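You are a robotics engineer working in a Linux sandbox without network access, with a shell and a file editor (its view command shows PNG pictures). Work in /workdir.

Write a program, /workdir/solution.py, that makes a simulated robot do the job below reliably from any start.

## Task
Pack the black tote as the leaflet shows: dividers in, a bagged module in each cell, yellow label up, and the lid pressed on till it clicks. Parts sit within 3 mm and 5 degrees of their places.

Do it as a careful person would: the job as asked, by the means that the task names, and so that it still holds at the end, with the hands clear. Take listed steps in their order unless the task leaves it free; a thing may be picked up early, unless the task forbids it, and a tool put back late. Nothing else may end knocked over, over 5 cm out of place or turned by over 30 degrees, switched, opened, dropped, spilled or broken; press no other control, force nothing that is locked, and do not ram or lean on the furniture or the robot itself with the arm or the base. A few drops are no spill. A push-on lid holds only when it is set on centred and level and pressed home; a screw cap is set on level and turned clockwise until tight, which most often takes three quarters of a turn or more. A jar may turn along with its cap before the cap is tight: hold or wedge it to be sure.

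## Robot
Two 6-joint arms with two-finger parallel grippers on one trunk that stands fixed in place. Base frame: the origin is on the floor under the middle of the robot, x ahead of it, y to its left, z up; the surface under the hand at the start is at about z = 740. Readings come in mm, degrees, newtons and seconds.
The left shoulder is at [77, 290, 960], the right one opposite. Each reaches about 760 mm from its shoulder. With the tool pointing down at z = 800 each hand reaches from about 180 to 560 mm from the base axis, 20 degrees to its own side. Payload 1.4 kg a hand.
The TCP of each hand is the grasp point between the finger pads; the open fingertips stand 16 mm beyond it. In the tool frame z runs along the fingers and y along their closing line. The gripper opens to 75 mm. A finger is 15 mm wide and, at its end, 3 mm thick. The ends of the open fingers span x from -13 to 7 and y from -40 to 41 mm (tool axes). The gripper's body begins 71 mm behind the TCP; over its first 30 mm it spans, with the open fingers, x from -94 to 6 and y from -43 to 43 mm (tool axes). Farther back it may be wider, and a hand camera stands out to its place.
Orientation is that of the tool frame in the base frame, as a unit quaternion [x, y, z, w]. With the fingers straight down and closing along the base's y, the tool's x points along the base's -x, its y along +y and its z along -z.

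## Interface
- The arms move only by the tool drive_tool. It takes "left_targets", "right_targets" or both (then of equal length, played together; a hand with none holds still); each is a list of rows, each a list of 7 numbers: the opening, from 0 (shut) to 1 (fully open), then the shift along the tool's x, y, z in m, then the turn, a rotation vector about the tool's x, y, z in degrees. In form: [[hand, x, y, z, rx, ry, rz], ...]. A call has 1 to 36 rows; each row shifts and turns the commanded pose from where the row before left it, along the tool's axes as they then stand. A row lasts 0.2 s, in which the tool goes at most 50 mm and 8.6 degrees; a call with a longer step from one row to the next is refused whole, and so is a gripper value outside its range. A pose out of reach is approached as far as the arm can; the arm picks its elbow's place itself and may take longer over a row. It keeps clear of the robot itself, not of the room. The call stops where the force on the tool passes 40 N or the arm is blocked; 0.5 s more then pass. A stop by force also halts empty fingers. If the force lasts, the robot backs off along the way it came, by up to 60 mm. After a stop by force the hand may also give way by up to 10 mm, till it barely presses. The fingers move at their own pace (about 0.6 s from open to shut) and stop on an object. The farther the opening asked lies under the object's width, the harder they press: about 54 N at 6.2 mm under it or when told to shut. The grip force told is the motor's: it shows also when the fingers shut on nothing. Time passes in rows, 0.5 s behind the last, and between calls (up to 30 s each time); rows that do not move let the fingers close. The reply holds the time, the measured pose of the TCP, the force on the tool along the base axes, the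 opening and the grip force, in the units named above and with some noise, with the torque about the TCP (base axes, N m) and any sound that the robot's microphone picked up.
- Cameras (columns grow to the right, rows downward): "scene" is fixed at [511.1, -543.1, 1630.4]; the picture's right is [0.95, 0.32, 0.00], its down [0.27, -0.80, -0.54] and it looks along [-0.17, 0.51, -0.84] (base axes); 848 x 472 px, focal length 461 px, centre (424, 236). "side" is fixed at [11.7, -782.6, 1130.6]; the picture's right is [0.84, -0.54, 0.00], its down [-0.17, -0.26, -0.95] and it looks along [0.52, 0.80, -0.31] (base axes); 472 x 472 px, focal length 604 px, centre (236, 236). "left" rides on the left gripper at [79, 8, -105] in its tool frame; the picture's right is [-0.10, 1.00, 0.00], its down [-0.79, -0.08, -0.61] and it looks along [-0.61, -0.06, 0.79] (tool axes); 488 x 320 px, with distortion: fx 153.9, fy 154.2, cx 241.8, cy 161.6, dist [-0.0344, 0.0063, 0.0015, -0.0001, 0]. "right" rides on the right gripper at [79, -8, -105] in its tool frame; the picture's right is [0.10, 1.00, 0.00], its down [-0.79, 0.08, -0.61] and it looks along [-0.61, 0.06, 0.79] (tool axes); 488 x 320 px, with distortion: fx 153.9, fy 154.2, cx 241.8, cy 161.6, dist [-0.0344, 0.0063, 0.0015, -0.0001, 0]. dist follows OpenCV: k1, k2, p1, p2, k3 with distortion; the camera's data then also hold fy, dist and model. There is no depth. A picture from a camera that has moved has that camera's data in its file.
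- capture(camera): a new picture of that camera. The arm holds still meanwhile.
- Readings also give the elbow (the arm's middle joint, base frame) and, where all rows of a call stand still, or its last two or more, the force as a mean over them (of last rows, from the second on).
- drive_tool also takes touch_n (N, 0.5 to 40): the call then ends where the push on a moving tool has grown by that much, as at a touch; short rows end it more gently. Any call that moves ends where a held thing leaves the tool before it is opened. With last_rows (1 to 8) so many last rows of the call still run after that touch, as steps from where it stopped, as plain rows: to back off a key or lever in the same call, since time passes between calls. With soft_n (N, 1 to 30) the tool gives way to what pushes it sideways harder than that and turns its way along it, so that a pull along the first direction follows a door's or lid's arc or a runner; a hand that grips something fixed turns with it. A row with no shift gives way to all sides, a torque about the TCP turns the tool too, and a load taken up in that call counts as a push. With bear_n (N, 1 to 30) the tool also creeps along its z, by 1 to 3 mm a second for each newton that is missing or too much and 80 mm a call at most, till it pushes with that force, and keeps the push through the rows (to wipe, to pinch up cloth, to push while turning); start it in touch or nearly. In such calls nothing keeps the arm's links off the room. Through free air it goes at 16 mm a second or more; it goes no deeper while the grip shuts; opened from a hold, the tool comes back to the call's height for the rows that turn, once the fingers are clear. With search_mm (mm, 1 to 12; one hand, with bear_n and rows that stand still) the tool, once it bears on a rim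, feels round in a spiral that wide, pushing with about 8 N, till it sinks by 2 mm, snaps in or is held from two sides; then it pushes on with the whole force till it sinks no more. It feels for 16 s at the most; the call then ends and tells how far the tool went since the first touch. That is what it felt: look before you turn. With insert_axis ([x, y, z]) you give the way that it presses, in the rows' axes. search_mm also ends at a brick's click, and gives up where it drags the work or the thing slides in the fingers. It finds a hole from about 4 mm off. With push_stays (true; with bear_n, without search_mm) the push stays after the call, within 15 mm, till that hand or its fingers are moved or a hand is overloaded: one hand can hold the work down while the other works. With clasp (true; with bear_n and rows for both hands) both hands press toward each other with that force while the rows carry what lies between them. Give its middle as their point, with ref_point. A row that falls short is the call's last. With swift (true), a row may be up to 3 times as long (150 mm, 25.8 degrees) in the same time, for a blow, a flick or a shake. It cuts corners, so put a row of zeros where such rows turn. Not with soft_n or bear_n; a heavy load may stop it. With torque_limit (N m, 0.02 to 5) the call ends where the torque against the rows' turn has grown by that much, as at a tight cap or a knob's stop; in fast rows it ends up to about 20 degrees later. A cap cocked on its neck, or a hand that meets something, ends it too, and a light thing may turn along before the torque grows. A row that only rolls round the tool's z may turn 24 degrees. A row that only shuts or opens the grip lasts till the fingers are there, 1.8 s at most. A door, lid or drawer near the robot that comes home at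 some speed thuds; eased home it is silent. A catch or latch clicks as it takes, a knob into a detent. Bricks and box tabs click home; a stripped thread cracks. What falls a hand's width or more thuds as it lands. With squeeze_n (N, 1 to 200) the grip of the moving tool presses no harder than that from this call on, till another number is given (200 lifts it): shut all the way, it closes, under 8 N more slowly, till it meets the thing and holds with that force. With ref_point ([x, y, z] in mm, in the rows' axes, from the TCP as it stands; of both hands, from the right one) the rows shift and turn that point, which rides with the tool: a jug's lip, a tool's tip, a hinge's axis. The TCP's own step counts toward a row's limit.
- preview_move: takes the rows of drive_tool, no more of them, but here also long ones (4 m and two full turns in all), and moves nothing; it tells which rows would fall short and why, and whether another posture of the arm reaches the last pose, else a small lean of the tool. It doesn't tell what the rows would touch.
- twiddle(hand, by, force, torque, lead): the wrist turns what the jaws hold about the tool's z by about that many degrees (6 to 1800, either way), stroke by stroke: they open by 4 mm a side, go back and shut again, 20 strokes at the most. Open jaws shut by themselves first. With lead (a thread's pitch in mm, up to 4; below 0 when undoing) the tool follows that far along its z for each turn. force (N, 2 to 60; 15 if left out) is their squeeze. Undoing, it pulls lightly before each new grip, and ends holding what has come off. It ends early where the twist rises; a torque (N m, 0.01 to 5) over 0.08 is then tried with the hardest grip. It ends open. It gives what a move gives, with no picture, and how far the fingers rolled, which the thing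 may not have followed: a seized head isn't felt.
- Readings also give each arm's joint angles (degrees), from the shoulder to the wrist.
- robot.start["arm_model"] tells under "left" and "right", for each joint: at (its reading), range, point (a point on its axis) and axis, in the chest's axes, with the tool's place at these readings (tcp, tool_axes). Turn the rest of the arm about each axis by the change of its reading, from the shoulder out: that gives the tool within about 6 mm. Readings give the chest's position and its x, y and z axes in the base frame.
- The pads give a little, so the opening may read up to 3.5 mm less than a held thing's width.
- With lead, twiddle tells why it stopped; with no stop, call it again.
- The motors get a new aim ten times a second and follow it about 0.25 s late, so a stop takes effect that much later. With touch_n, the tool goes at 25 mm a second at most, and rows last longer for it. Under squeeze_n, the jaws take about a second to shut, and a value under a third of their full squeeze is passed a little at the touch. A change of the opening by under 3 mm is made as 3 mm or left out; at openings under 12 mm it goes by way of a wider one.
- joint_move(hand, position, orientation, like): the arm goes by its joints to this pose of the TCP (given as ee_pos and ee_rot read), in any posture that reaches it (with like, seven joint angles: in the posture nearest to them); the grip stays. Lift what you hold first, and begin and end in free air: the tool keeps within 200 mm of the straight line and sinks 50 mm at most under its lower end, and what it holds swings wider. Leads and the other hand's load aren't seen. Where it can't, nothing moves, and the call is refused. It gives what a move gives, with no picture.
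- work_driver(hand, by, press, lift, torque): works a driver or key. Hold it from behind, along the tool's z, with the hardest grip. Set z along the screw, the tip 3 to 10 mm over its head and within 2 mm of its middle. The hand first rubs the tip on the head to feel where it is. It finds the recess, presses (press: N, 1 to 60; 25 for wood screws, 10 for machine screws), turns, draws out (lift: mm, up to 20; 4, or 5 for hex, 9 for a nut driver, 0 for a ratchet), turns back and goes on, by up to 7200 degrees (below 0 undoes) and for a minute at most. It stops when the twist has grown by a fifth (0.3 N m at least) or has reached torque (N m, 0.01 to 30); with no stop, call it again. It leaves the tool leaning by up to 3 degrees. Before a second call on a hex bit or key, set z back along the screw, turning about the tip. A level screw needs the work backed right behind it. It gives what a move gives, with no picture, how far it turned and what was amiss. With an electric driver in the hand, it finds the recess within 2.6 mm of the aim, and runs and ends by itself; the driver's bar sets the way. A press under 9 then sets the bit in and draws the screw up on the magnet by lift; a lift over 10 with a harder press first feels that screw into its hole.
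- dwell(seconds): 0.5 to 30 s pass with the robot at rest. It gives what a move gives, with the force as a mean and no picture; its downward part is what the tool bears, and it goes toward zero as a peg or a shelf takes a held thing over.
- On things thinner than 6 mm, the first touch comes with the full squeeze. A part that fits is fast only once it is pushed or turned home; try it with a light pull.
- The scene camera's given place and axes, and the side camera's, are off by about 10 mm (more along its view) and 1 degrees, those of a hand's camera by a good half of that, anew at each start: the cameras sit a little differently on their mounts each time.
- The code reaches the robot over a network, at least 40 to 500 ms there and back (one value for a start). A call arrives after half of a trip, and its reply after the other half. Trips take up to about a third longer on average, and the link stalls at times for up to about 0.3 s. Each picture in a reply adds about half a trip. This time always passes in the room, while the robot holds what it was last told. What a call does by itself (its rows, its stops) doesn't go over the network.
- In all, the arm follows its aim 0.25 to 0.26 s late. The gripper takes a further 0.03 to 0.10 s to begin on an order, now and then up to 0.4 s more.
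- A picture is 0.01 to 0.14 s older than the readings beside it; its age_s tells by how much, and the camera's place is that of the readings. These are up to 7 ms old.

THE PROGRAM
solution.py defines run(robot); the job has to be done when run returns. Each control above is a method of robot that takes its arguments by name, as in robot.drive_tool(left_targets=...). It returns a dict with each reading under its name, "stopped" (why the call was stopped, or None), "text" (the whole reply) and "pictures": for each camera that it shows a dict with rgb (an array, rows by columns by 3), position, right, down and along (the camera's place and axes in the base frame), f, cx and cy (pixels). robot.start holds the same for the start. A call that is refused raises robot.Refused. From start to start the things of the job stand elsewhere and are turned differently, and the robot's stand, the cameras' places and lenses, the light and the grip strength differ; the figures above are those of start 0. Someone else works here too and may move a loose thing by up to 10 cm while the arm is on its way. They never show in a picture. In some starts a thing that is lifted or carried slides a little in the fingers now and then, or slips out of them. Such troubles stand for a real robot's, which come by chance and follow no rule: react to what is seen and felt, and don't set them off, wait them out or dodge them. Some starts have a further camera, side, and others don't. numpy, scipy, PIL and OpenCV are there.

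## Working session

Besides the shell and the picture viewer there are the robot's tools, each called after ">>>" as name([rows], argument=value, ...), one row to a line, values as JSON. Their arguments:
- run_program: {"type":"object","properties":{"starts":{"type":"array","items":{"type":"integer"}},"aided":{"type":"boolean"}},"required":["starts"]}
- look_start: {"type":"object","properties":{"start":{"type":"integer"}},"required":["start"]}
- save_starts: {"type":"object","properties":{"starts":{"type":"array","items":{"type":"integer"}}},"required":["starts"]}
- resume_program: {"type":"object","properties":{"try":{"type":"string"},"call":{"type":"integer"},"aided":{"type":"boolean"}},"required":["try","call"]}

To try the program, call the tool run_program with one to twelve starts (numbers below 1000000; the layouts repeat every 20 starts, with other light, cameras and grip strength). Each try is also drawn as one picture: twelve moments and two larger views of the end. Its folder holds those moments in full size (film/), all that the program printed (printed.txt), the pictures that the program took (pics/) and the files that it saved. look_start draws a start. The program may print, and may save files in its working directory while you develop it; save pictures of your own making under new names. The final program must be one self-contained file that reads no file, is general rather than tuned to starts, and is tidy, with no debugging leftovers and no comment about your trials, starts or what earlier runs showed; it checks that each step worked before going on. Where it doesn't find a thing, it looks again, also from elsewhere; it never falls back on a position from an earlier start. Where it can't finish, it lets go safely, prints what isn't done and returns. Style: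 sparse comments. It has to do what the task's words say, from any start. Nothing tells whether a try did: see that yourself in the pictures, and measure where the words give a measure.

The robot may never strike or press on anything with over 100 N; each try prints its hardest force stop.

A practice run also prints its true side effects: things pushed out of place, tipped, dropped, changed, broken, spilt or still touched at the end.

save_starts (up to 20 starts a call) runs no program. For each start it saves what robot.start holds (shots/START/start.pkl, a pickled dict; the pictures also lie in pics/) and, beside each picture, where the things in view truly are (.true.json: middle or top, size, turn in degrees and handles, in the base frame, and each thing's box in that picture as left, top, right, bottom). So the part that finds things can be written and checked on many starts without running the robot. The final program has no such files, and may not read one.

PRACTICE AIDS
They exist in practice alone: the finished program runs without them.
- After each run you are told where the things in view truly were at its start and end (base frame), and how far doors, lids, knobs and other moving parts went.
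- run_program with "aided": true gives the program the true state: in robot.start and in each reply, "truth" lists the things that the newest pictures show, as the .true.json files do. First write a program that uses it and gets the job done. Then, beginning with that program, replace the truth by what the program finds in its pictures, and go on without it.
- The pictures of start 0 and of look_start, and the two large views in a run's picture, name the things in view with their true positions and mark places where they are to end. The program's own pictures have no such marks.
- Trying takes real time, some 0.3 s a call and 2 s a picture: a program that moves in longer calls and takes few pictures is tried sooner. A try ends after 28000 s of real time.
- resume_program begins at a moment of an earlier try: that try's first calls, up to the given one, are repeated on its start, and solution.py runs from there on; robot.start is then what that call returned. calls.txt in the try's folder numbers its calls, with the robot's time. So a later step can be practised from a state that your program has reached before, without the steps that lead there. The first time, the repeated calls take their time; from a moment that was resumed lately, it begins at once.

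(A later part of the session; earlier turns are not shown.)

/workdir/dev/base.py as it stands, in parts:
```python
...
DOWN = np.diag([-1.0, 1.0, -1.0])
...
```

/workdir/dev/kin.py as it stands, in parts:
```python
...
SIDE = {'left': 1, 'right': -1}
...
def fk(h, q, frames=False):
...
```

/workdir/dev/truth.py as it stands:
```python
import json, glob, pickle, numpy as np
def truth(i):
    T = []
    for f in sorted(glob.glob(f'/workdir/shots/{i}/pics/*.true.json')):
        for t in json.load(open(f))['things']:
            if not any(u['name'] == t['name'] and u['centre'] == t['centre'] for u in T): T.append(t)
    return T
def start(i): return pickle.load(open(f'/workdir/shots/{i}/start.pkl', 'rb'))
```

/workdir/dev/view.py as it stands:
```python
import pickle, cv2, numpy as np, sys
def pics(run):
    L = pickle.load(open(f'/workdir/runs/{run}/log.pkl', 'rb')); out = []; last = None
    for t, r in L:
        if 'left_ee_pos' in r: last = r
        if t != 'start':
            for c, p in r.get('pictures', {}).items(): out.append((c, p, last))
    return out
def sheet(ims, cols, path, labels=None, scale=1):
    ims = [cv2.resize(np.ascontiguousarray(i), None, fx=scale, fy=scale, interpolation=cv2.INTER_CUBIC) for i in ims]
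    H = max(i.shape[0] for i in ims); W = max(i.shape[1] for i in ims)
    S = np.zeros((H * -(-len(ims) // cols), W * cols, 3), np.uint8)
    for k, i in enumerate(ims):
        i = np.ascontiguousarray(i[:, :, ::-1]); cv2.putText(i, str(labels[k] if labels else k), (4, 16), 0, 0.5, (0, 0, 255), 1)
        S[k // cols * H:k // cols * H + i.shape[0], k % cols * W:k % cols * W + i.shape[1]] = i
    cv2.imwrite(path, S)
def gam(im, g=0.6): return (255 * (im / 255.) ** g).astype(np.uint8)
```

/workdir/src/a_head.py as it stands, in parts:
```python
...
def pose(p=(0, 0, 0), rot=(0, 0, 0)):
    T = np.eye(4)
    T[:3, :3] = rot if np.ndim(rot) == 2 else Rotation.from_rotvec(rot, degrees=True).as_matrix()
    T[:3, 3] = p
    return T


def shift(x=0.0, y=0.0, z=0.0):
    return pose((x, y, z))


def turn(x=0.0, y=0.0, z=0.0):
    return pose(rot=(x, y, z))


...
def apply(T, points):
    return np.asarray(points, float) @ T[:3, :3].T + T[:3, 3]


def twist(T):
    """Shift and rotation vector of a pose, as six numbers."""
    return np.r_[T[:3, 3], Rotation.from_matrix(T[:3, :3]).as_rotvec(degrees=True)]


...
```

```bash
cd /workdir && cat dev/ba.py dev/reach.py; cat tmp/t4.py tmp/t5.py; cat solution.py
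```

```text
exec(open('/workdir/dev/lib.py').read()); exec(open('/workdir/dev/rect.py').read())
import scipy.sparse as sp
def gripper0(gap):
    S=[box((-94,8),48,(-160,-62),'black')]
    for s in (1,-1):
        S.append(Solid([(x,s*(gap/2+y),z) for x,y,z in [(7,0,17),(-9,0,17),(7,3,17),(-9,3,17),(7,0,-62),(7,26,-62),(-80,0,-62),(-80,26,-62)]],'black'))
    return S
def rounded(hx,hy,z0,z1,r,colour):
    c=r*(1-0.7071)*1.0
    pts=[]
    for a,b,d in [(0,r,r),(r,0,r),(r,r,0),(c,c,r),(c,r,c),(r,c,c)]:
        pts.append(corners(hx-a,hy-b,(z0+d,z1-d)))
    return Solid(np.vstack(pts),colour)
def bundle(views, make, par, sig, objsig, iters=4, reaches=(5,3,2,2), camsig=(8,8,8,4,4,4)):
    """make(par)->dict name->solids ; views: list of (view,pivot,things); things have .name, .T"""
    names=list(par); allth=list({id(t):t for v,pv,ths in views for t in ths}.values()); T0={id(t):t.T.copy() for t in allth}; p0=dict(par)
    for reach in reaches:
        M=make(par); Mp=[make({**par,n:par[n]+0.02}) for n in names]
        for t in allth: t.solids=M[t.name]
        nv=len(views); no=len(allth); N=6*nv+6*no+len(names)
        H=np.zeros((N,N)); g=np.zeros(N); tot=[]
        for vi,(v,pv,ths) in enumerate(views):
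            mount=inv(pv)@v.T
            for t in ths:
                oi=[id(x) for x in allth].index(id(t))
                full=t.solids
                for si,s in enumerate(full):
                    if not s.outline: continue
                    one=Thing([s],t.T)
                    P,Nn,C=outline(v,one,ths)
                    if not len(P): continue
                    uv=v.project(apply(t.T,P)); off,w=find_edges(v,uv,Nn,C,reach)
                    miss,rates=Fit.residuals(v,t,P,Nn,uv+off[:,None]*Nn,mount)
                    a,b=s.ends[:,0],s.ends[:,1]
                    tt=np.clip(((P[:,None]-a)*(b-a)).sum(2)/((b-a)**2).sum(1),0,1)
                    e=np.linalg.norm(a+tt[...,None]*(b-a)-P[:,None],axis=2).argmin(1); tt=tt[np.arange(len(P)),e][:,None]
                    Jp=np.zeros((len(P),len(names)))
                    for j,m in enumerate(Mp):
                        Q=m[t.name][si].points
                        mv=lambda X:Q[np.linalg.norm(X[:,None]-Q,axis=2).argmin(1)]-X
                        Jp[:,j]=((mv(a[e])*(1-tt)+mv(b[e])*tt)*rates[:,6:9]).sum(1)/0.02
                    sc=max(0.5,reach*0.25); w=w/(1+(miss/sc)**2)**2/(2*sc)**2
                    cols=np.r_[6*vi:6*vi+6,6*nv+6*oi:6*nv+6*oi+6,6*nv+6*no:N]
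                    J=np.hstack([rates,Jp]); H[np.ix_(cols,cols)]+=J.T@(J*w[:,None]); g[cols]+=J.T@(w*miss)
                    tot+=list(miss[w>0.05])
        s=np.r_[np.tile(camsig,nv),np.concatenate([objsig[t.name] for t in allth]),[sig[n] for n in names]]+1e-4
        x0=np.r_[np.zeros(6*nv),np.concatenate([twist(inv(T0[id(t)])@t.T) for t in allth]),[par[n]-p0[n] for n in names]]
        Hh=H+np.diag(1/s**2); dx=np.linalg.solve(Hh,g-x0/s**2); sd=np.sqrt(np.diag(np.linalg.inv(Hh)))
        for vi,(v,pv,ths) in enumerate(views): v.T=pv@pose(*dx[6*vi:6*vi+6].reshape(2,3))@inv(pv)@v.T
        for oi,t in enumerate(allth): t.T=t.T@pose(*dx[6*nv+6*oi:6*nv+6*oi+6].reshape(2,3))
        for j,n in enumerate(names): par[n]+=dx[6*nv+6*no+j]
        print('rms',np.std(tot).round(3),len(tot))
    print({n:'%.2f+-%.2f'%(par[n],sd[6*nv+6*no+j]) for j,n in enumerate(names)})
    return sd[:6*nv].reshape(-1,6)
def make(p):
    def div(h,hb): return [Solid(np.vstack([corners(h,p['dt'],(p['dz'],p['dh'])),corners(hb,p['dt'],(0,1e-3))[::2]]),'card')]
    return {'black tote':[box(p['tx'],p['ty'],(3,71),'black'),box(p['px'],p['py'],(0,3),'grey')],
     'blue lid':[box(p['lx'],p['ly'],(0,p['lh']),'blue'),box(30,5,(p['lh'],37),'blue',outline=False)],
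     'bag holder':[box(p['bx'],p['by'],(0,5),'black')],
     'divider holder':[box(p['hx'],p['hy'],(0,6),'grey')]+[box((x-7,x+7),(y-8,y+8),(6,22),'grey',outline=False) for x in (-43,43) for y in (-54,-18,18,54)],
     'bagged module':[rounded(p['mx'],p['my'],5,p['mz'],p['mr'],'bag'),box(p['yx'],p['yy'],(p['mz']-0.01,p['mz']+0.05),'yellow')],
     'long divider':div(p['dl'],p['dlb']),'short divider':div(p['ds'],p['dsb'])}
par=dict(tx=92.5,ty=63.5,px=107.5,py=78.5,lx=96,ly=67,lh=12,bx=102,by=102,hx=70,hy=74,mx=39,my=10.5,mz=63,mr=4,yx=24,yy=5.5,dt=1.5,dz=25,dh=52,dl=88.5,dlb=84,ds=59.5,dsb=55)
sig={k:2. for k in par}; sig['dz']=6; sig['tx']=0.2
objsig={'black tote':[.3,.3,0,0,0,.1],'blue lid':[.4,.4,0,0,0,.4],'bag holder':[.4,.4,0,0,0,.4],'divider holder':[.4,.4,0,0,0,.4],'bagged module':[.4,.4,0,0.1,0,.4],'long divider':[.5,2,0,4,0,.4],'short divider':[.5,2,0,4,0,.4]}
def world(i,M):
    out=[]
    for t in truth(i):
        if t['name'] in M:
            T=shift(*t['centre'][:2],740)@turn(z=t['yaw'])
            if 'divider' in t['name'] and 'holder' not in t['name']:
                a=3.5 if 'short' in t['name'] else -3
                T=T@shift(z=32)@turn(x=a)@shift(z=-26)
            out.append(Thing(M[t['name']],T,t['name']))
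    return out
import sys; sys.path.insert(0,'/workdir/dev')
from kin import *; from truth import *; from base import rz,ry,rx,DOWN
TOTE={5:(480,-120),14:(530,-120),17:(580,-70)}
def margin(h,p,R):
    q,sl=ik(h,p,R)
    m=np.minimum((q-LO).min(-1),(HI-q).min(-1))
    return np.minimum(m,sl*1.5)
def best(src,dst,offs,zs,zd,pitches=(0,10,20,30,40)):
    out={}
    for h in SIDE:
        b=None
        for pitch in sorted(set(pitches)|set(-np.array(pitches)),key=abs):
            bb=(-999,)
            for f1 in (0,180):
              for f2 in (0,180):
                for off in offs:
                    ms=[]
                    for (c,yaw),f,zz in ((src,f1,zs),(dst,f2,zd)):
                        Rp=rz(yaw+f); R=Rp@ry(-pitch)@DOWN
                        for z in zz: ms.append(margin(h,np.array([*c,z])+Rp@[-off,0,0],R))
                    if min(ms)>bb[0]: bb=(min(ms),pitch,off)
            if b is None or bb[0]>b[0]: b=bb
            if b[0]>5: break
        out[h]=b
    return out
def fmt(o): return ' '.join(f"{h[0].upper()}:{'%d/%d'%(b[1],b[2]) if b[0]>5 else '(%.0f)'%b[0]}" for h,b in o.items())
if __name__=='__main__':
  for i in range(20):
    T=truth(i); g=lambda n:[(t['centre'][:2],t['yaw']) for t in T if t['name']==n]
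    t=np.array(TOTE.get(i) or g('black tote')[0][0])
    print(i,t,'short',fmt(best(g('short divider')[0],(t,0),(-30,0,30),(795,840),(795,870))),'| long',' ; '.join(fmt(best(s,(t+[dx,0],90),(-45,0,45),(795,840),(795,870))) for s,dx in zip(sorted(g('long divider')),(-30,0,30))),'| lid',fmt(best(g('blue lid')[0],(t,90),(0,),(780,860),(850,870))))
    M=g('bagged module')
    print('     pick',' ; '.join(fmt(best(s,s,(0,),(810,880),())) for s in M))
    print('     put ',' ; '.join(fmt(best((t+[dx,dy],90),(t+[dx,dy],90),(0,),(815,885),())) for dy in (45,-45) for dx in (-45,-15,15,45)))
exec(open('/workdir/dev/ba.py').read())
par.update(px=107.5,py=78,lh=12.5,yx=21.2,yy=4.3,dz=22,dlb=85,dsb=56,mr=4.3)
out={}
for run,lay in (('005_start7',7),('005_start11',11),('005_start27',7)):
    P=pics(run); ths=world(lay,make(par)); views=[]
    for k in range(len(P)):
        c,p,l=P[k]
        v=View(p,cam_pose(p)); R=read_pose(l,c); T0=v.T.copy()
        v.hide(Thing(gripper0(l[c+'_finger_gap']),R),10)
        f=Fit(v,ths,{t:None for t in ths},camera=[8,8,8,4,4,4],pivot=R,reaches=(24,20,16,12,8,5,3)); views.append((v,R,ths))
        v.maps={k:m.astype(np.float32) for k,m in v.maps.items()}
    sd=bundle(views,make,dict(par),sig,objsig,reaches=(4,3,2,2))
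    out[run]=[(P[k][0],np.array(P[k][2][P[k][0]+'_joint angles'])[[0,1,3,4,5,6]],R,cam_pose(P[k][1]),v.T,sd[k],P[k][2]) for k,(v,R,_) in enumerate(views)]
    del views
pickle.dump(out,open('/workdir/tmp/v005.pkl','wb'))
exec(open('/workdir/dev/lib.py').read())
import kin
from scipy.optimize import least_squares
D=pickle.load(open('/workdir/tmp/v005.pkl','rb'))
def FK(h,q): return pose(*kin.fk(h,q))
import cv2
for run in list(D)[:2]:
  for h in ('left','right'):
    rows=[r for r in D[run] if r[0]==h]
    Q=[kin.ik(h,r[2][:3,3],r[2][:3,:3])[0] for r in rows]
    M=np.mean([twist(inv(r[2])@r[3]) for r in rows],0); M=pose(M[:3],M[3:])
    def res(x):
        o=[]
        for r,q in zip(rows,Q):
            e=twist(inv(FK(h,q+x[:6]))@r[4]@inv(M@pose(x[6:9],x[9:12])))
            o+=list(e/np.array([2,2,2,.4,.4,.4]))
        return np.r_[o,x[:6]/2,x[6:9]/4,x[9:12]/.5]
    s=least_squares(res,np.zeros(12),loss='soft_l1'); x=s.x
    print(run,h,'offs',x[:6],'mount',x[6:],'M',twist(M))
    if run!=list(D)[0] and h=='left': continue
    for k,(r,q) in enumerate(zip(rows,Q)):
        E=r[4]@inv(M@pose(x[6:9],x[9:12])); qt=kin.ik(h,E[:3,3],E[:3,:3])[0]
        F=FK(h,q+x[:6])
        print('%2d'%k,''.join('%6.1f'%a for a in (q-Q[k-1])),'|',''.join('%6.2f'%a for a in qt-q-x[:6]),'|',''.join('%5.1f'%a for a in np.r_[E[:3,3]-F[:3,3],twist(E@inv(F))[3:]]))
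import numpy as np, cv2, pickle, time
from scipy.spatial.transform import Rotation as Rot

DOWN = np.diag([-1.0, 1.0, -1.0])
def rz(a): return Rot.from_euler('z', a, degrees=True).as_matrix()
def ry(a): return Rot.from_euler('y', a, degrees=True).as_matrix()
def rx(a): return Rot.from_euler('x', a, degrees=True).as_matrix()

class Dev:
    def __init__(s, robot):
        s.r = robot; s.last = robot.start; s.log = []
        s.cmd = {h: s.pose(h) for h in ('left', 'right')}
        s.open = {'left': 1.0, 'right': 1.0}
    def pose(s, h, rep=None):
        rep = rep or s.last
        return np.array(rep[h + '_ee_pos'], float), Rot.from_quat(rep[h + '_ee_rot']).as_matrix()
    def rows(s, p0, R0, p, R, o, step=45, astep=8):
        rv = Rot.from_matrix(R0.T @ R).as_rotvec(degrees=True)
        n = int(max(1, np.ceil(np.linalg.norm(p - p0) / step), np.ceil(np.linalg.norm(rv) / astep)))
        out = []; Rk = R0
        for k in range(n):
            out.append([o, *(Rk.T @ (p - p0) / n / 1000), *(rv / n)])
            Rk = Rk @ Rot.from_rotvec(rv / n, degrees=True).as_matrix()
        return [[float(x) for x in r] for r in out]
    def keep(s, tag, rep):
        s.log.append((tag, rep))
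        if 'left_ee_pos' in rep: s.last = rep
        return rep
    def go(s, h, p, R, o=None, frm='read', tag='go', extra=0, step=45, **kw):
        p = np.array(p, float)
        if o is not None: s.open[h] = o
        p0, R0 = s.pose(h) if frm == 'read' else s.cmd[h]
        rows = s.rows(p0, R0, p, R, s.open[h], step) + [[s.open[h], 0, 0, 0, 0, 0, 0]] * extra
        t0 = time.time()
        rep = s.keep(tag, s.r.drive_tool(**{h + '_targets': rows}, **kw))
        s.cmd[h] = (p, R)
        q, Q = s.pose(h)
        print(tag, h, 'rows', len(rows), 'err', np.round(q - p, 1), np.round(Rot.from_matrix(Q @ R.T).as_rotvec(degrees=True), 2), 'F', rep[h + '_force'], 'gap', rep[h+'_finger_gap'], 'stop', rep['stopped'], list(rep.get('pictures', {})), 't', rep['t'], 'real %.1f' % (time.time() - t0))
        return rep
    def cap(s, c, tag='cap'):
        return s.keep(tag, s.r.capture(camera=c))
    def save(s):
        pickle.dump([('start', s.r.start)] + s.log, open('log.pkl', 'wb'))
import numpy as np
from scipy.spatial.transform import Rotation as Rot
LO = np.array([-148, -88, 2, -88, 2, -118.]); HI = np.array([173, 118, 175, 88, 178, 118.])
SIDE = {'left': 1, 'right': -1}
FORE = np.hypot(245, 60); BEND = np.degrees(np.arctan2(60, 245))
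def ik(h, p, R):
    s = SIDE[h]
    c = p - 44 * R[..., 0] - 166.3 * R[..., 2] - np.array([60, 300 * s, 960.])
    az = np.arctan2(c[..., 1], c[..., 0])
    r = np.stack([np.cos(az), np.sin(az), 0 * az], -1); n = np.stack([-np.sin(az), np.cos(az), 0 * az], -1)
    z = R[..., 2]
    zr, zn, zz = (z * r).sum(-1), (z * n).sum(-1), z[..., 2]
    pitch = np.arctan2(zr, -zz)
    u = (c * r).sum(-1) - 20 - 74 * np.sin(pitch); w = c[..., 2] + 74 * np.cos(pitch)
    d = np.hypot(u, w)
    e = np.arccos(np.clip((d * d - 264 ** 2 - FORE ** 2) / (2 * 264 * FORE), -1, 1))
    q2 = np.degrees(np.arctan2(u, w) - np.arctan2(FORE * np.sin(e), 264 + FORE * np.cos(e)))
    q3 = np.degrees(e) + BEND
    q4 = 180 - np.degrees(pitch) - q2 - q3
    a5 = r * np.cos(pitch)[..., None] + np.array([0, 0, 1.]) * np.sin(pitch)[..., None]
    q5 = 90 + s * np.degrees(np.arcsin(zn))
    q6 = s * np.degrees(np.arctan2((R[..., 1] * a5).sum(-1) * -1, -(R[..., 0] * a5).sum(-1)))
    return np.stack([-s * np.degrees(az), q2, q3, q4, q5, q6], -1), 264 + FORE - d
def fk(h, q, frames=False):
    s = SIDE[h]
    P = np.array([[60, 300 * s, 960], [80, 300 * s, 960], [80, 300 * s, 1224], [325, 300 * s, 1284], [325, 300 * s, 1210], [325, 300 * s, 1210.]])
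    A = np.array([[0, 0, -s], [0, 1, 0], [0, 1, 0], [0, 1, 0], [s, 0, 0], [0, 0, s]], float)
    dq = np.array(q) - [0, 0, 90, 90, 90, 0]
    p = np.array([281, 300 * s, 1043.7]); R = np.diag([-1, 1, -1.])
    for j in range(6):
        T = Rot.from_rotvec(A[j] * dq[j], degrees=True).as_matrix(); c = P[j].copy()
        P[j + 1:] = (P[j + 1:] - c) @ T.T + c; A[j + 1:] = A[j + 1:] @ T.T
        p = T @ (p - c) + c; R = T @ R
    return (p, R, P, A) if frames else (p, R)

def run(robot):
    d = Dev(robot)
    tote = np.array([t['centre'] for t in robot.start['truth'] if t['name'] == 'black tote'][0])
    rng = np.random.default_rng(0)
    def go(h, p, R, o=None, cap=True):
        q, sl = ik(h, np.array(p, float), R)
        if (q < LO).any() or (q > HI).any() or sl < 1:
            print('skip', p, q.round(0), sl); return
        d.go(h, p, R, o=o, frm='cmd')
        if cap: d.cap(h)
    for h, s in SIDE.items():
        go(h, [300, 330 * s, 950], DOWN, cap=False)
    for h, s in SIDE.items():
        for o in (0, 0.4, 1):
            go(h, [330, 120 * s + tote[1], 930], ry(25) @ DOWN, o=o)
        p0 = np.array([tote[0], tote[1] - 10 * s, 870]); R0 = rz(-90 * s) @ ry(-8) @ DOWN
        go(h, p0, R0)
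        for ax in range(3):
            for a in (2, 4, 6, 4, 2, 0):
                go(h, p0 + np.eye(3)[ax] * a, R0)
        for f in (rx, ry, rz):
            for a in (1.5, 3, 1.5, 0):
                go(h, p0, f(a) @ R0)
        for k in range(8):
            go(h, p0 + rng.uniform(-1, 1, 3) * [60, 40, 15] + [-20, 30 * s, 10], rz(rng.uniform(-10, 100) * s) @ R0 @ ry(rng.uniform(-20, 10)) @ rx(rng.uniform(-10, 10)))
        go(h, [300, 330 * s, 950], DOWN)
    d.save()
```

View /workdir/start0/pics/000_scene.png

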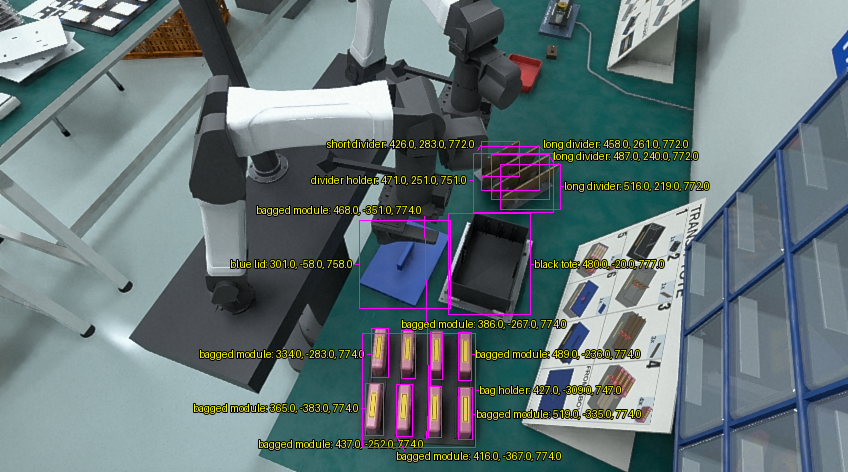

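```bash
cd /workdir && cat > tmp/t6.py <<'E'
exec(open('/workdir/dev/lib.py').read())
ims=[];lab=[]
for run in ('005_start7','005_start11'):
    P=pics(run)
    for h in ('left','right'):
        Q=[p for p in P if p[0]==h][:3]
        for c,p,l in Q:
            ims.append(gam(p['rgb'],0.6)); lab.append(f"{run[-2:]} {h} {l[h+'_finger_gap']}")
sheet(ims[:9],3,'/workdir/tmp/z.png',lab,1.3)
print({k:v for k,v in P[0][1].items() if k!='rgb'})
E
python3 tmp/t6.py
```

```text
{'position': array([437.5,  64.8, 964.3]), 'right': array([ 1.  , -0.09,  0.01]), 'down': array([-0.07, -0.7 ,  0.72]), 'along': array([-0.05, -0.71, -0.7 ]), 'f': 153.9, 'cx': 241.8, 'cy': 161.6, 'fy': 154.2, 'dist': array([-0.03,  0.01,  0.  , -0.  ,  0.  ]), 'model': 'radial', 'age_s': 0.046}
```

View /workdir/tmp/z.png

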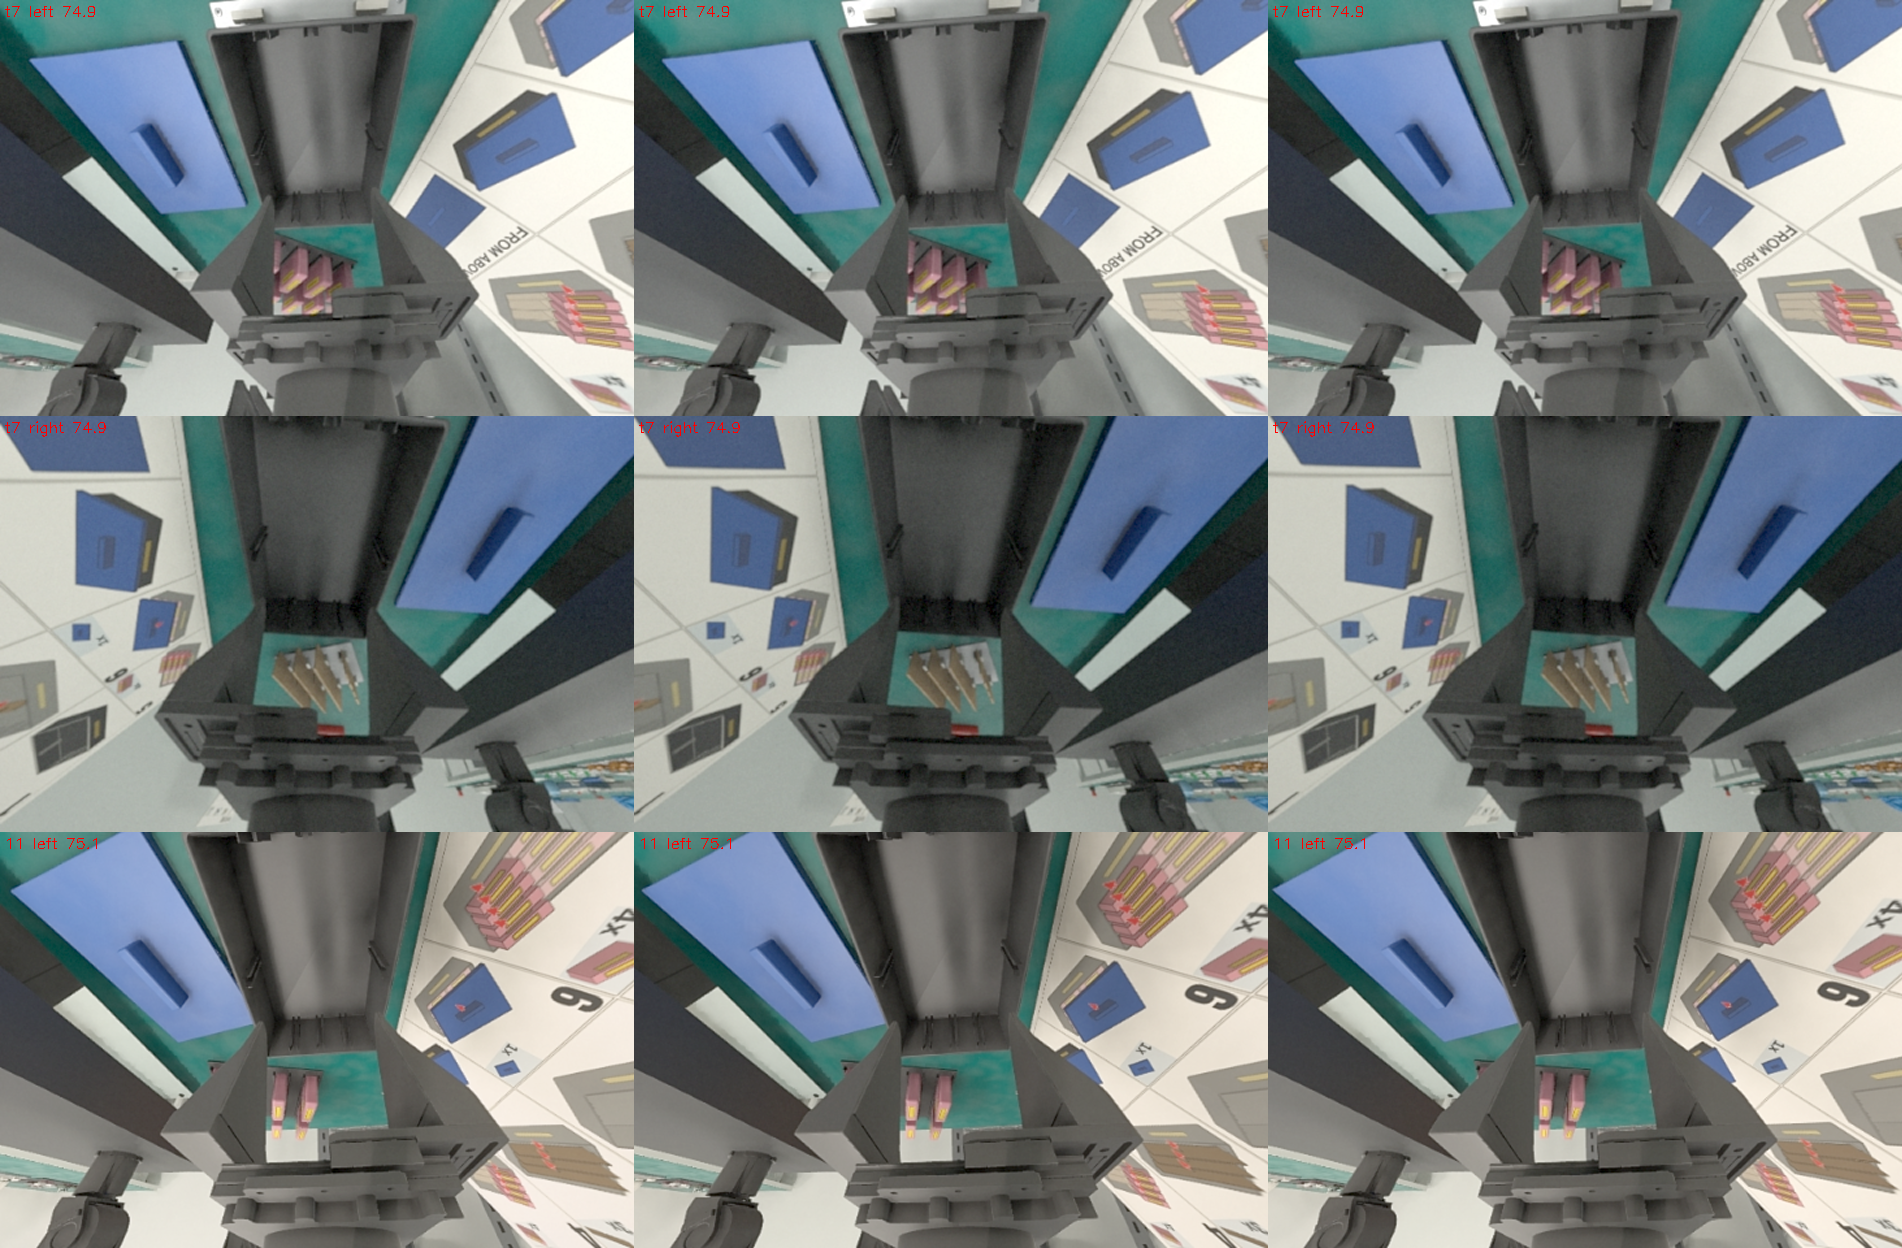

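```bash
cd /workdir && python3 dev/reach.py | grep -A2 -E "^(2|6|8|9|13|14|17|19) " | cut -c1-260; cat > tmp/t6.py <<'E'
exec(open('/workdir/dev/lib.py').read())
for run in ('005_start7','005_start11','005_start27','004_start1','002_start0'):
    P=pics(run)
    print(run,[(k,c,l[c+'_finger_gap']) for k,(c,p,l) in enumerate(P) if c in SIDE and l[c+'_finger_gap']<70])
for i in (6,14,17,19):
    print(i,[(t['name'][:7],[round(x) for x in t['centre'][:2]],t['yaw']) for t in truth(i)])
E
python3 tmp/t6.py
```

```text
2 [480.  30.] short L:10/30 R:(-26) | long L:0/45 R:(-24) ; L:0/45 R:(-23) ; L:0/-45 R:(-46) | lid L:10/0 R:20/0
     pick L:30/0 R:0/0 ; L:40/0 R:0/0 ; L:(-18) R:0/0 ; L:(-18) R:0/0 ; L:(-35) R:0/0 ; L:(-32) R:0/0 ; L:(-39) R:0/0 ; L:(-96) R:0/0
     put  L:0/0 R:20/0 ; L:0/0 R:30/0 ; L:0/0 R:40/0 ; L:-10/0 R:(-4) ; L:10/0 R:10/0 ; L:20/0 R:10/0 ; L:30/0 R:20/0 ; L:40/0 R:-30/0
--
6 [530.  30.] short L:20/30 R:(-43) | long L:0/-45 R:(-48) ; L:0/-45 R:(-77) ; L:-20/-45 R:(-106) | lid L:30/0 R:40/0
     pick L:(-42) R:0/0 ; L:(-114) R:0/0 ; L:(-188) R:0/0 ; L:(-263) R:(-19) ; L:(-124) R:0/0 ; L:(-188) R:0/0 ; L:(-257) R:0/0 ; L:(-327) R:(-42)
     put  L:10/0 R:40/0 ; L:0/0 R:(-0) ; L:-10/0 R:(-4) ; L:-30/0 R:(-21) ; L:30/0 R:20/0 ; L:40/0 R:-30/0 ; L:(3) R:-20/0 ; L:(4) R:-40/0
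--
8 [530.  30.] short L:20/30 R:(-49) | long L:0/-45 R:(-51) ; L:0/-45 R:(-46) ; L:-20/-45 R:(-41) | lid L:-20/0 R:40/0
     pick L:40/0 R:0/0 ; L:(-30) R:0/0 ; L:(-28) R:0/0 ; L:(-49) R:(-29) ; L:(-41) R:0/0 ; L:(-61) R:0/0 ; L:(-107) R:0/0 ; L:(-159) R:(-20)
     put  L:10/0 R:40/0 ; L:0/0 R:(-0) ; L:-10/0 R:(-4) ; L:-30/0 R:(-21) ; L:30/0 R:20/0 ; L:40/0 R:-30/0 ; L:(3) R:-20/0 ; L:(4) R:-40/0
9 [530.  30.] short L:20/30 R:40/30 | long L:0/-45 R:40/45 ; L:0/-45 R:40/45 ; L:-20/-45 R:(-8) | lid L:30/0 R:40/0
     pick L:(-72) R:0/0 ; L:(-153) R:0/0 ; L:(-232) R:10/0 ; L:(-314) R:-20/0 ; L:(-99) R:0/0 ; L:(-176) R:0/0 ; L:(-255) R:0/0 ; L:(-334) R:0/0
     put  L:10/0 R:40/0 ; L:0/0 R:(-0) ; L:-10/0 R:(-4) ; L:-30/0 R:(-21) ; L:30/0 R:20/0 ; L:40/0 R:-30/0 ; L:(3) R:-20/0 ; L:(4) R:-40/0
--
13 [480.  30.] short L:10/30 R:(-56) | long L:0/45 R:(-59) ; L:0/45 R:(-62) ; L:0/-45 R:(-59) | lid L:10/0 R:20/0
     pick L:30/0 R:0/0 ; L:40/0 R:0/0 ; L:40/0 R:0/0 ; L:(-29) R:0/0 ; L:(-47) R:0/0 ; L:(-43) R:0/0 ; L:(-40) R:0/0 ; L:(-62) R:0/0
     put  L:0/0 R:20/0 ; L:0/0 R:30/0 ; L:0/0 R:40/0 ; L:-10/0 R:(-4) ; L:10/0 R:10/0 ; L:20/0 R:10/0 ; L:30/0 R:20/0 ; L:40/0 R:-30/0
14 [ 530 -120] short L:(-3) R:20/30 | long L:40/45 R:-20/-45 ; L:(-4) R:-30/-45 ; L:(-3) R:(-22) | lid L:(-18) R:0/0
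     pick L:(-38) R:0/0 ; L:(-36) R:0/0 ; L:(-38) R:0/0 ; L:(-91) R:0/0 ; L:(-88) R:0/0 ; L:(-124) R:0/0 ; L:(-164) R:0/0 ; L:(-210) R:0/0
     put  L:40/0 R:10/0 ; L:(-0) R:0/0 ; L:(-4) R:-10/0 ; L:(-21) R:-30/0 ; L:(-15) R:0/0 ; L:(-15) R:0/0 ; L:(-36) R:0/0 ; L:(-75) R:-30/0
--
17 [580 -70] short L:(3) R:(-35) | long L:(2) R:(-52) ; L:(-3) R:(-102) ; L:(-46) R:(-154) | lid L:(-22) R:-40/0
     pick L:(-126) R:0/0 ; L:(-165) R:0/0 ; L:(-210) R:-20/0 ; L:(-259) R:(-52) ; L:(-265) R:0/0 ; L:(-300) R:-10/0 ; L:(-340) R:-30/0 ; L:(-383) R:(-51)
     put  L:40/0 R:-20/0 ; L:(3) R:-30/0 ; L:(-28) R:(-14) ; L:(-71) R:(-58) ; L:(-9) R:0/0 ; L:(-29) R:-20/0 ; L:(-70) R:(-7) ; L:(-111) R:(-52)
--
19 [480.  80.] short L:0/30 R:30/30 | long L:0/45 R:30/45 ; L:0/45 R:40/45 ; L:0/-45 R:(2) | lid L:0/0 R:40/0
     pick L:0/0 R:0/0 ; L:-30/0 R:0/0 ; L:(-54) R:0/0 ; L:(-135) R:0/0 ; L:40/0 R:0/0 ; L:(3) R:0/0 ; L:(-76) R:0/0 ; L:(-153) R:0/0
     put  L:0/0 R:30/0 ; L:0/0 R:40/0 ; L:0/0 R:(-11) ; L:0/0 R:(-11) ; L:0/0 R:10/0 ; L:10/0 R:20/0 ; L:-20/0 R:30/0 ; L:-10/0 R:40/0
005_start7 []
005_start11 []
005_start27 []
004_start1 [(7, 'right', 0.0), (8, 'right', 0.0), (9, 'right', 0.0), (10, 'right', 22.0), (11, 'right', 22.0), (12, 'right', 22.0), (25, 'left', 30.4), (26, 'left', 30.4)]
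002_start0 [(4, 'left', 0.0), (5, 'left', 30.0), (6, 'left', 30.0), (7, 'right', 44.9), (8, 'right', 23.0)]
6 [('short d', [435, 367], -100.0), ('long di', [473, 360], -100.0), ('long di', [509, 354], -100.0), ('long di', [544, 347], -100.0), ('bagged ', [461, -236], -102.0), ('bagged ', [514, -246], -102.0), ('bagged ', [567, -257], -102.0), ('bagged ', [620, -268], -102.0), ('bagged ', [441, -338], -102.0), ('bagged ', [493, -348], -102.0), ('bagged ', [546, -359], -102.0), ('bagged ', [599, -370], -102.0), ('blue li', [340, 30], -88.0), ('black t', [530, 30], -90.0), ('divider', [490, 357], -100.0), ('bag hol', [530, -303], -102.0)]
14 [('short d', [432, 97], -80.0), ('long di', [470, 104], -80.0), ('long di', [506, 110], -80.0), ('long di', [541, 116], -80.0), ('bagged ', [332, -310], -88.0), ('bagged ', [386, -308], -88.0), ('bagged ', [440, -305], -88.0), ('bagged ', [494, -303], -88.0), ('bagged ', [337, -414], -88.0), ('bagged ', [391, -412], -88.0), ('bagged ', [444, -409], -88.0), ('bagged ', [498, -407], -88.0), ('blue li', [357, -89], -90.0), ('scrap t', [445, 550], -93.0), ('bag hol', [415, -358], -88.0), ('divider', [487, 107], -80.0)]
17 [('short d', [488, 210], -82.0), ('long di', [527, 216], -82.0), ('long di', [562, 221], -82.0), ('long di', [598, 227], -82.0), ('bagged ', [482, -366], -79.0), ('bagged ', [535, -356], -79.0), ('bagged ', [588, -346], -79.0), ('bagged ', [641, -336], -79.0), ('bagged ', [501, -468], -79.0), ('bagged ', [554, -458], -79.0), ('bagged ', [608, -448], -79.0), ('bagged ', [661, -438], -79.0), ('blue li', [396, -69], -83.0), ('scrap t', [495, 600], -93.0), ('divider', [543, 219], -82.0), ('bag hol', [571, -402], -79.0)]
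19 [('short d', [269, 283], -89.0), ('long di', [308, 284], -89.0), ('long di', [344, 284], -89.0), ('long di', [380, 285], -89.0), ('bagged ', [346, -124], -120.0), ('bagged ', [393, -151], -120.0), ('bagged ', [439, -178], -120.0), ('bagged ', [486, -205], -120.0), ('bagged ', [294, -214], -120.0), ('bagged ', [341, -241], -120.0), ('bagged ', [388, -268], -120.0), ('bagged ', [434, -295], -120.0), ('blue li', [283, 61], -89.0), ('divider', [325, 284], -89.0), ('bag hol', [390, -210], -120.0), ('black t', [480, 80], -90.0)]
```

```bash
cd /workdir && cat > src/b_kinematics.py <<'E'


# ---------------------------------------------------------------- arm geometry

LOW = np.array([-148.0, -88, 28, -88, 2, -118])  # the elbow is kept from going straight
HIGH = np.array([173.0, 118, 175, 88, 178, 118])
UPPER_ARM, FOREARM, BEND = 264.0, np.hypot(245, 60), np.degrees(np.arctan2(60, 245))


def forward(side, q):
    """The tool's pose at these joint angles, and its twist for one degree of each joint."""
    points = np.array([[60, 0, 960], [80, 0, 960], [80, 0, 1224], [325, 0, 1284], [325, 0, 1210], [325, 0, 1210.0]])
    points[:, 1] = 300 * side
    axes = np.array([[0, 0, -side], [0, 1, 0], [0, 1, 0], [0, 1, 0], [side, 0, 0], [0, 0, side]], float)
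    chain = np.eye(4)
    for j, angle in enumerate(q - np.array([0, 0, 90, 90, 90, 0])):
        step = shift(*points[j]) @ turn(*axes[j] * angle) @ shift(*-points[j])
        points[j], axes[j] = apply(chain, points[j]), chain[:3, :3] @ axes[j]
        chain = chain @ step
    T = chain @ shift(281, 300 * side, 1043.7) @ DOWN
    moves = np.radians(np.cross(axes, T[:3, 3] - points))
    return T, np.hstack([moves @ T[:3, :3], axes @ T[:3, :3]]).T


def inverse(side, T):
    """Joint angles for one or many poses. Beyond the arm's length the elbow's angle goes on falling."""
    x, y, z = T[..., :3, 0], T[..., :3, 1], T[..., :3, 2]
    wrist = T[..., :3, 3] - 44 * x - 166.3 * z - [60, 300 * side, 960]
    heading = np.arctan2(wrist[..., 1], wrist[..., 0])
    out = np.stack([np.cos(heading), np.sin(heading), 0 * heading], -1)
    tilt = np.arctan2((z * out).sum(-1), -z[..., 2])
    u = (wrist * out).sum(-1) - 20 - 74 * np.sin(tilt)
    w = wrist[..., 2] + 74 * np.cos(tilt)
    cosine = (u * u + w * w - UPPER_ARM ** 2 - FOREARM ** 2) / (2 * UPPER_ARM * FOREARM)
    elbow = np.arccos(np.clip(cosine, -1, 1))
    shoulder = np.arctan2(u, w) - np.arctan2(FOREARM * np.sin(elbow), UPPER_ARM + FOREARM * np.cos(elbow))
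    axis = out * np.cos(tilt)[..., None] + np.sin(tilt)[..., None] * [0, 0, 1]
    q = np.degrees(np.stack([-side * heading, shoulder, elbow - np.maximum(cosine - 1, 0), np.pi - tilt - shoulder - elbow,
                             side * np.arcsin(np.cross(out, z)[..., 2]),
                             side * np.arctan2(-(y * axis).sum(-1), -(x * axis).sum(-1))], -1))
    return q + [0, 0, BEND, -BEND, 90, 0]
E
cat > tmp/t7.py <<'E'
exec(open('/workdir/dev/lib.py').read())
import kin
rng=np.random.default_rng(0)
for s,h in ((1,'left'),(-1,'right')):
    q=np.array([20,40,60,70,100,30.])+rng.normal(0,10,6)
    T,J=forward(s,q); print(np.abs(T-pose(*kin.fk(h,q))).max(), inverse(s,T)-q)
    d=rng.normal(0,.1,6); print(twist(inv(T)@forward(s,q+d)[0])-J@d)
for i in range(20):
    S=start(i); T=truth(i)
    print(i,S['chest position'],S['left_ee_pos'],S['right_ee_pos'],sorted({(t['name'][:3],t['centre'][2]) for t in T if t['name'] in('blue lid','bagged module')}), list(S['pictures']))
E
python3 tmp/t7.py | cut -c1-200; python3 -c "
import sys; sys.path.insert(0,'dev')
from truth import *
for t in truth(0):
    if t['name']!='bagged module': print(t)
print([ (i,[ (t['name'],t['centre']) for t in truth(i) if t['name'] not in ('bagged module','long divider','short divider','blue lid','black tote','bag holder','divider holder')]) for i in (1,5,14,17)])"
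```

```text
2.2737367544323206e-13 [-0.  0.  0. -0.  0. -0.]
[ 0. -0. -0.  0.  0.  0.]
1.1368683772161603e-13 [-0.  0. -0.  0.  0.  0.]
[ 0. -0. -0.  0. -0.  0.]
0 [-0.1, 0.0, 959.8] [311.8, 119.9, 974.8] [307.2, -132.1, 1013.2] [('bag', 774.0), ('blu', 758.0)] ['scene', 'right', 'left', 'side']
1 [-0.1, -0.1, 960.2] [272.0, -5.3, 975.6] [196.1, -521.9, 974.7] [('bag', 774.0), ('blu', 758.0)] ['scene', 'right', 'left', 'side']
2 [-0.0, 0.2, 960.1] [294.9, 153.9, 974.2] [266.6, -55.6, 974.8] [('bag', 774.0), ('blu', 758.0)] ['scene', 'right', 'left', 'side']
3 [-0.1, 0.2, 960.0] [261.6, 78.5, 995.6] [326.2, -220.9, 974.5] [('bag', 774.0), ('blu', 758.0)] ['scene', 'right', 'left', 'side']
4 [0.1, -0.1, 960.1] [256.9, 89.4, 1026.7] [239.4, -493.1, 973.8] [('bag', 774.0), ('blu', 758.0)] ['scene', 'right', 'left', 'side']
5 [0.0, -0.1, 959.9] [303.1, 388.8, 971.5] [199.6, -521.1, 1010.6] [('bag', 774.0), ('blu', 758.0)] ['scene', 'right', 'left', 'side']
6 [0.1, -0.0, 959.9] [294.1, 157.9, 975.0] [271.7, -452.5, 972.8] [('bag', 774.0), ('blu', 758.0)] ['scene', 'right', 'left', 'side']
7 [0.0, -0.1, 960.0] [263.2, 71.9, 1012.7] [302.0, -140.3, 973.9] [('bag', 774.0), ('blu', 758.0)] ['scene', 'right', 'left', 'side']
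8 [-0.0, 0.1, 959.9] [293.6, 159.5, 1007.0] [272.6, -446.4, 1014.8] [('bag', 774.0), ('blu', 758.0)] ['scene', 'right', 'left', 'side']
9 [0.0, -0.2, 960.0] [299.5, 146.5, 1008.7] [265.7, -459.6, 1001.7] [('bag', 774.0), ('blu', 758.0)] ['scene', 'right', 'left', 'side']
10 [0.1, -0.2, 959.9] [336.6, 205.8, 974.2] [255.0, -98.8, 1026.8] [('bag', 774.0), ('blu', 758.0)] ['scene', 'right', 'left', 'side']
11 [0.0, 0.0, 960.0] [265.8, 67.5, 974.4] [294.6, -157.4, 1006.8] [('bag', 774.0), ('blu', 758.0)] ['scene', 'right', 'left', 'side']
12 [-0.0, 0.1, 959.9] [338.9, 204.2, 973.9] [290.0, -418.3, 1006.2] [('bag', 774.0), ('blu', 758.0)] ['scene', 'right', 'left', 'side']
13 [-0.0, -0.0, 960.1] [324.0, 224.4, 973.9] [277.9, -438.7, 974.0] [('bag', 774.0), ('blu', 758.0)] ['scene', 'right', 'left', 'side']
14 [0.1, -0.1, 959.9] [295.8, 404.9, 971.7] [215.3, -513.0, 1003.4] [('bag', 774.0), ('blu', 758.0)] ['scene', 'right', 'left', 'side']
15 [0.1, 0.1, 960.1] [307.8, 130.0, 974.0] [257.1, -469.1, 974.8] [('bag', 774.0), ('blu', 758.0)] ['scene', 'right', 'left', 'side']
16 [-0.1, 0.0, 959.9] [335.9, 207.2, 973.8] [265.0, -66.6, 974.2] [('bag', 774.0), ('blu', 758.0)] ['scene', 'right', 'left', 'side']
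17 [-0.1, 0.0, 959.9] [285.6, 429.5, 998.1] [236.0, -496.5, 1001.6] [('bag', 774.0), ('blu', 758.0)] ['scene', 'right', 'left', 'side']
18 [-0.1, 0.1, 959.9] [274.7, 449.0, 972.8] [343.8, -195.9, 974.1] [('bag', 774.0), ('blu', 758.0)] ['scene', 'right', 'left', 'side']
19 [0.1, -0.1, 959.9] [292.9, 161.0, 974.6] [316.9, -106.2, 974.6] [('bag', 774.0), ('blu', 758.0)] ['scene', 'right', 'left', 'side']
{'name': 'short divider', 'centre': [426.0, 283.0, 772.0], 'size': [119.0, 3.0, 52.0], 'yaw': -126.0, 'tilt': 4, 'foot_top_z': [746.0, 798.0], 'box': [290, 130, 334, 164]}
{'name': 'long divider', 'centre': [458.0, 261.0, 772.0], 'size': [177.0, 3.0, 52.0], 'yaw': -126.0, 'tilt': 3, 'foot_top_z': [746.0, 798.0], 'box': [272, 135, 320, 168]}
{'name': 'long divider', 'centre': [487.0, 240.0, 772.0], 'size': [177.0, 3.0, 52.0], 'yaw': -126.0, 'tilt': 3, 'foot_top_z': [746.0, 798.0], 'box': [262, 146, 287, 173]}
{'name': 'long divider', 'centre': [516.0, 219.0, 772.0], 'size': [177.0, 3.0, 52.0], 'yaw': -126.0, 'tilt': 3, 'foot_top_z': [746.0, 798.0], 'box': [253, 156, 289, 188]}
{'name': 'blue lid', 'centre': [301.0, -58.0, 758.0], 'size': [192.0, 134.0, 37.0], 'yaw': -95.0, 'tilt': 0, 'foot_top_z': [740.0, 777.0], 'box': [92, 54, 205, 129]}
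{'name': 'divider holder', 'centre': [471.0, 251.0, 751.0], 'size': [140.0, 148.0, 22.0], 'yaw': -126.0, 'tilt': 0, 'foot_top_z': [740.0, 762.0], 'box': [259, 121, 331, 174]}
{'name': 'black tote', 'centre': [480.0, -20.0, 777.0], 'size': [185.0, 127.0, 68.0], 'yaw': -90.0, 'tilt': 0, 'foot_top_z': [743.0, 811.0], 'box': [138, 141, 227, 197]}
{'name': 'bag holder', 'centre': [427.0, -309.0, 747.0], 'size': [204.0, 204.0, 15.0], 'yaw': -73.0, 'tilt': 0, 'foot_top_z': [740.0, 755.0], 'box': [17, 97, 139, 179]}
[(1, []), (5, [('scrap tray', [395.0, 550.0, 754.0])]), (14, [('scrap tray', [445.0, 550.0, 754.0])]), (17, [('scrap tray', [495.0, 600.0, 754.0])])]
```

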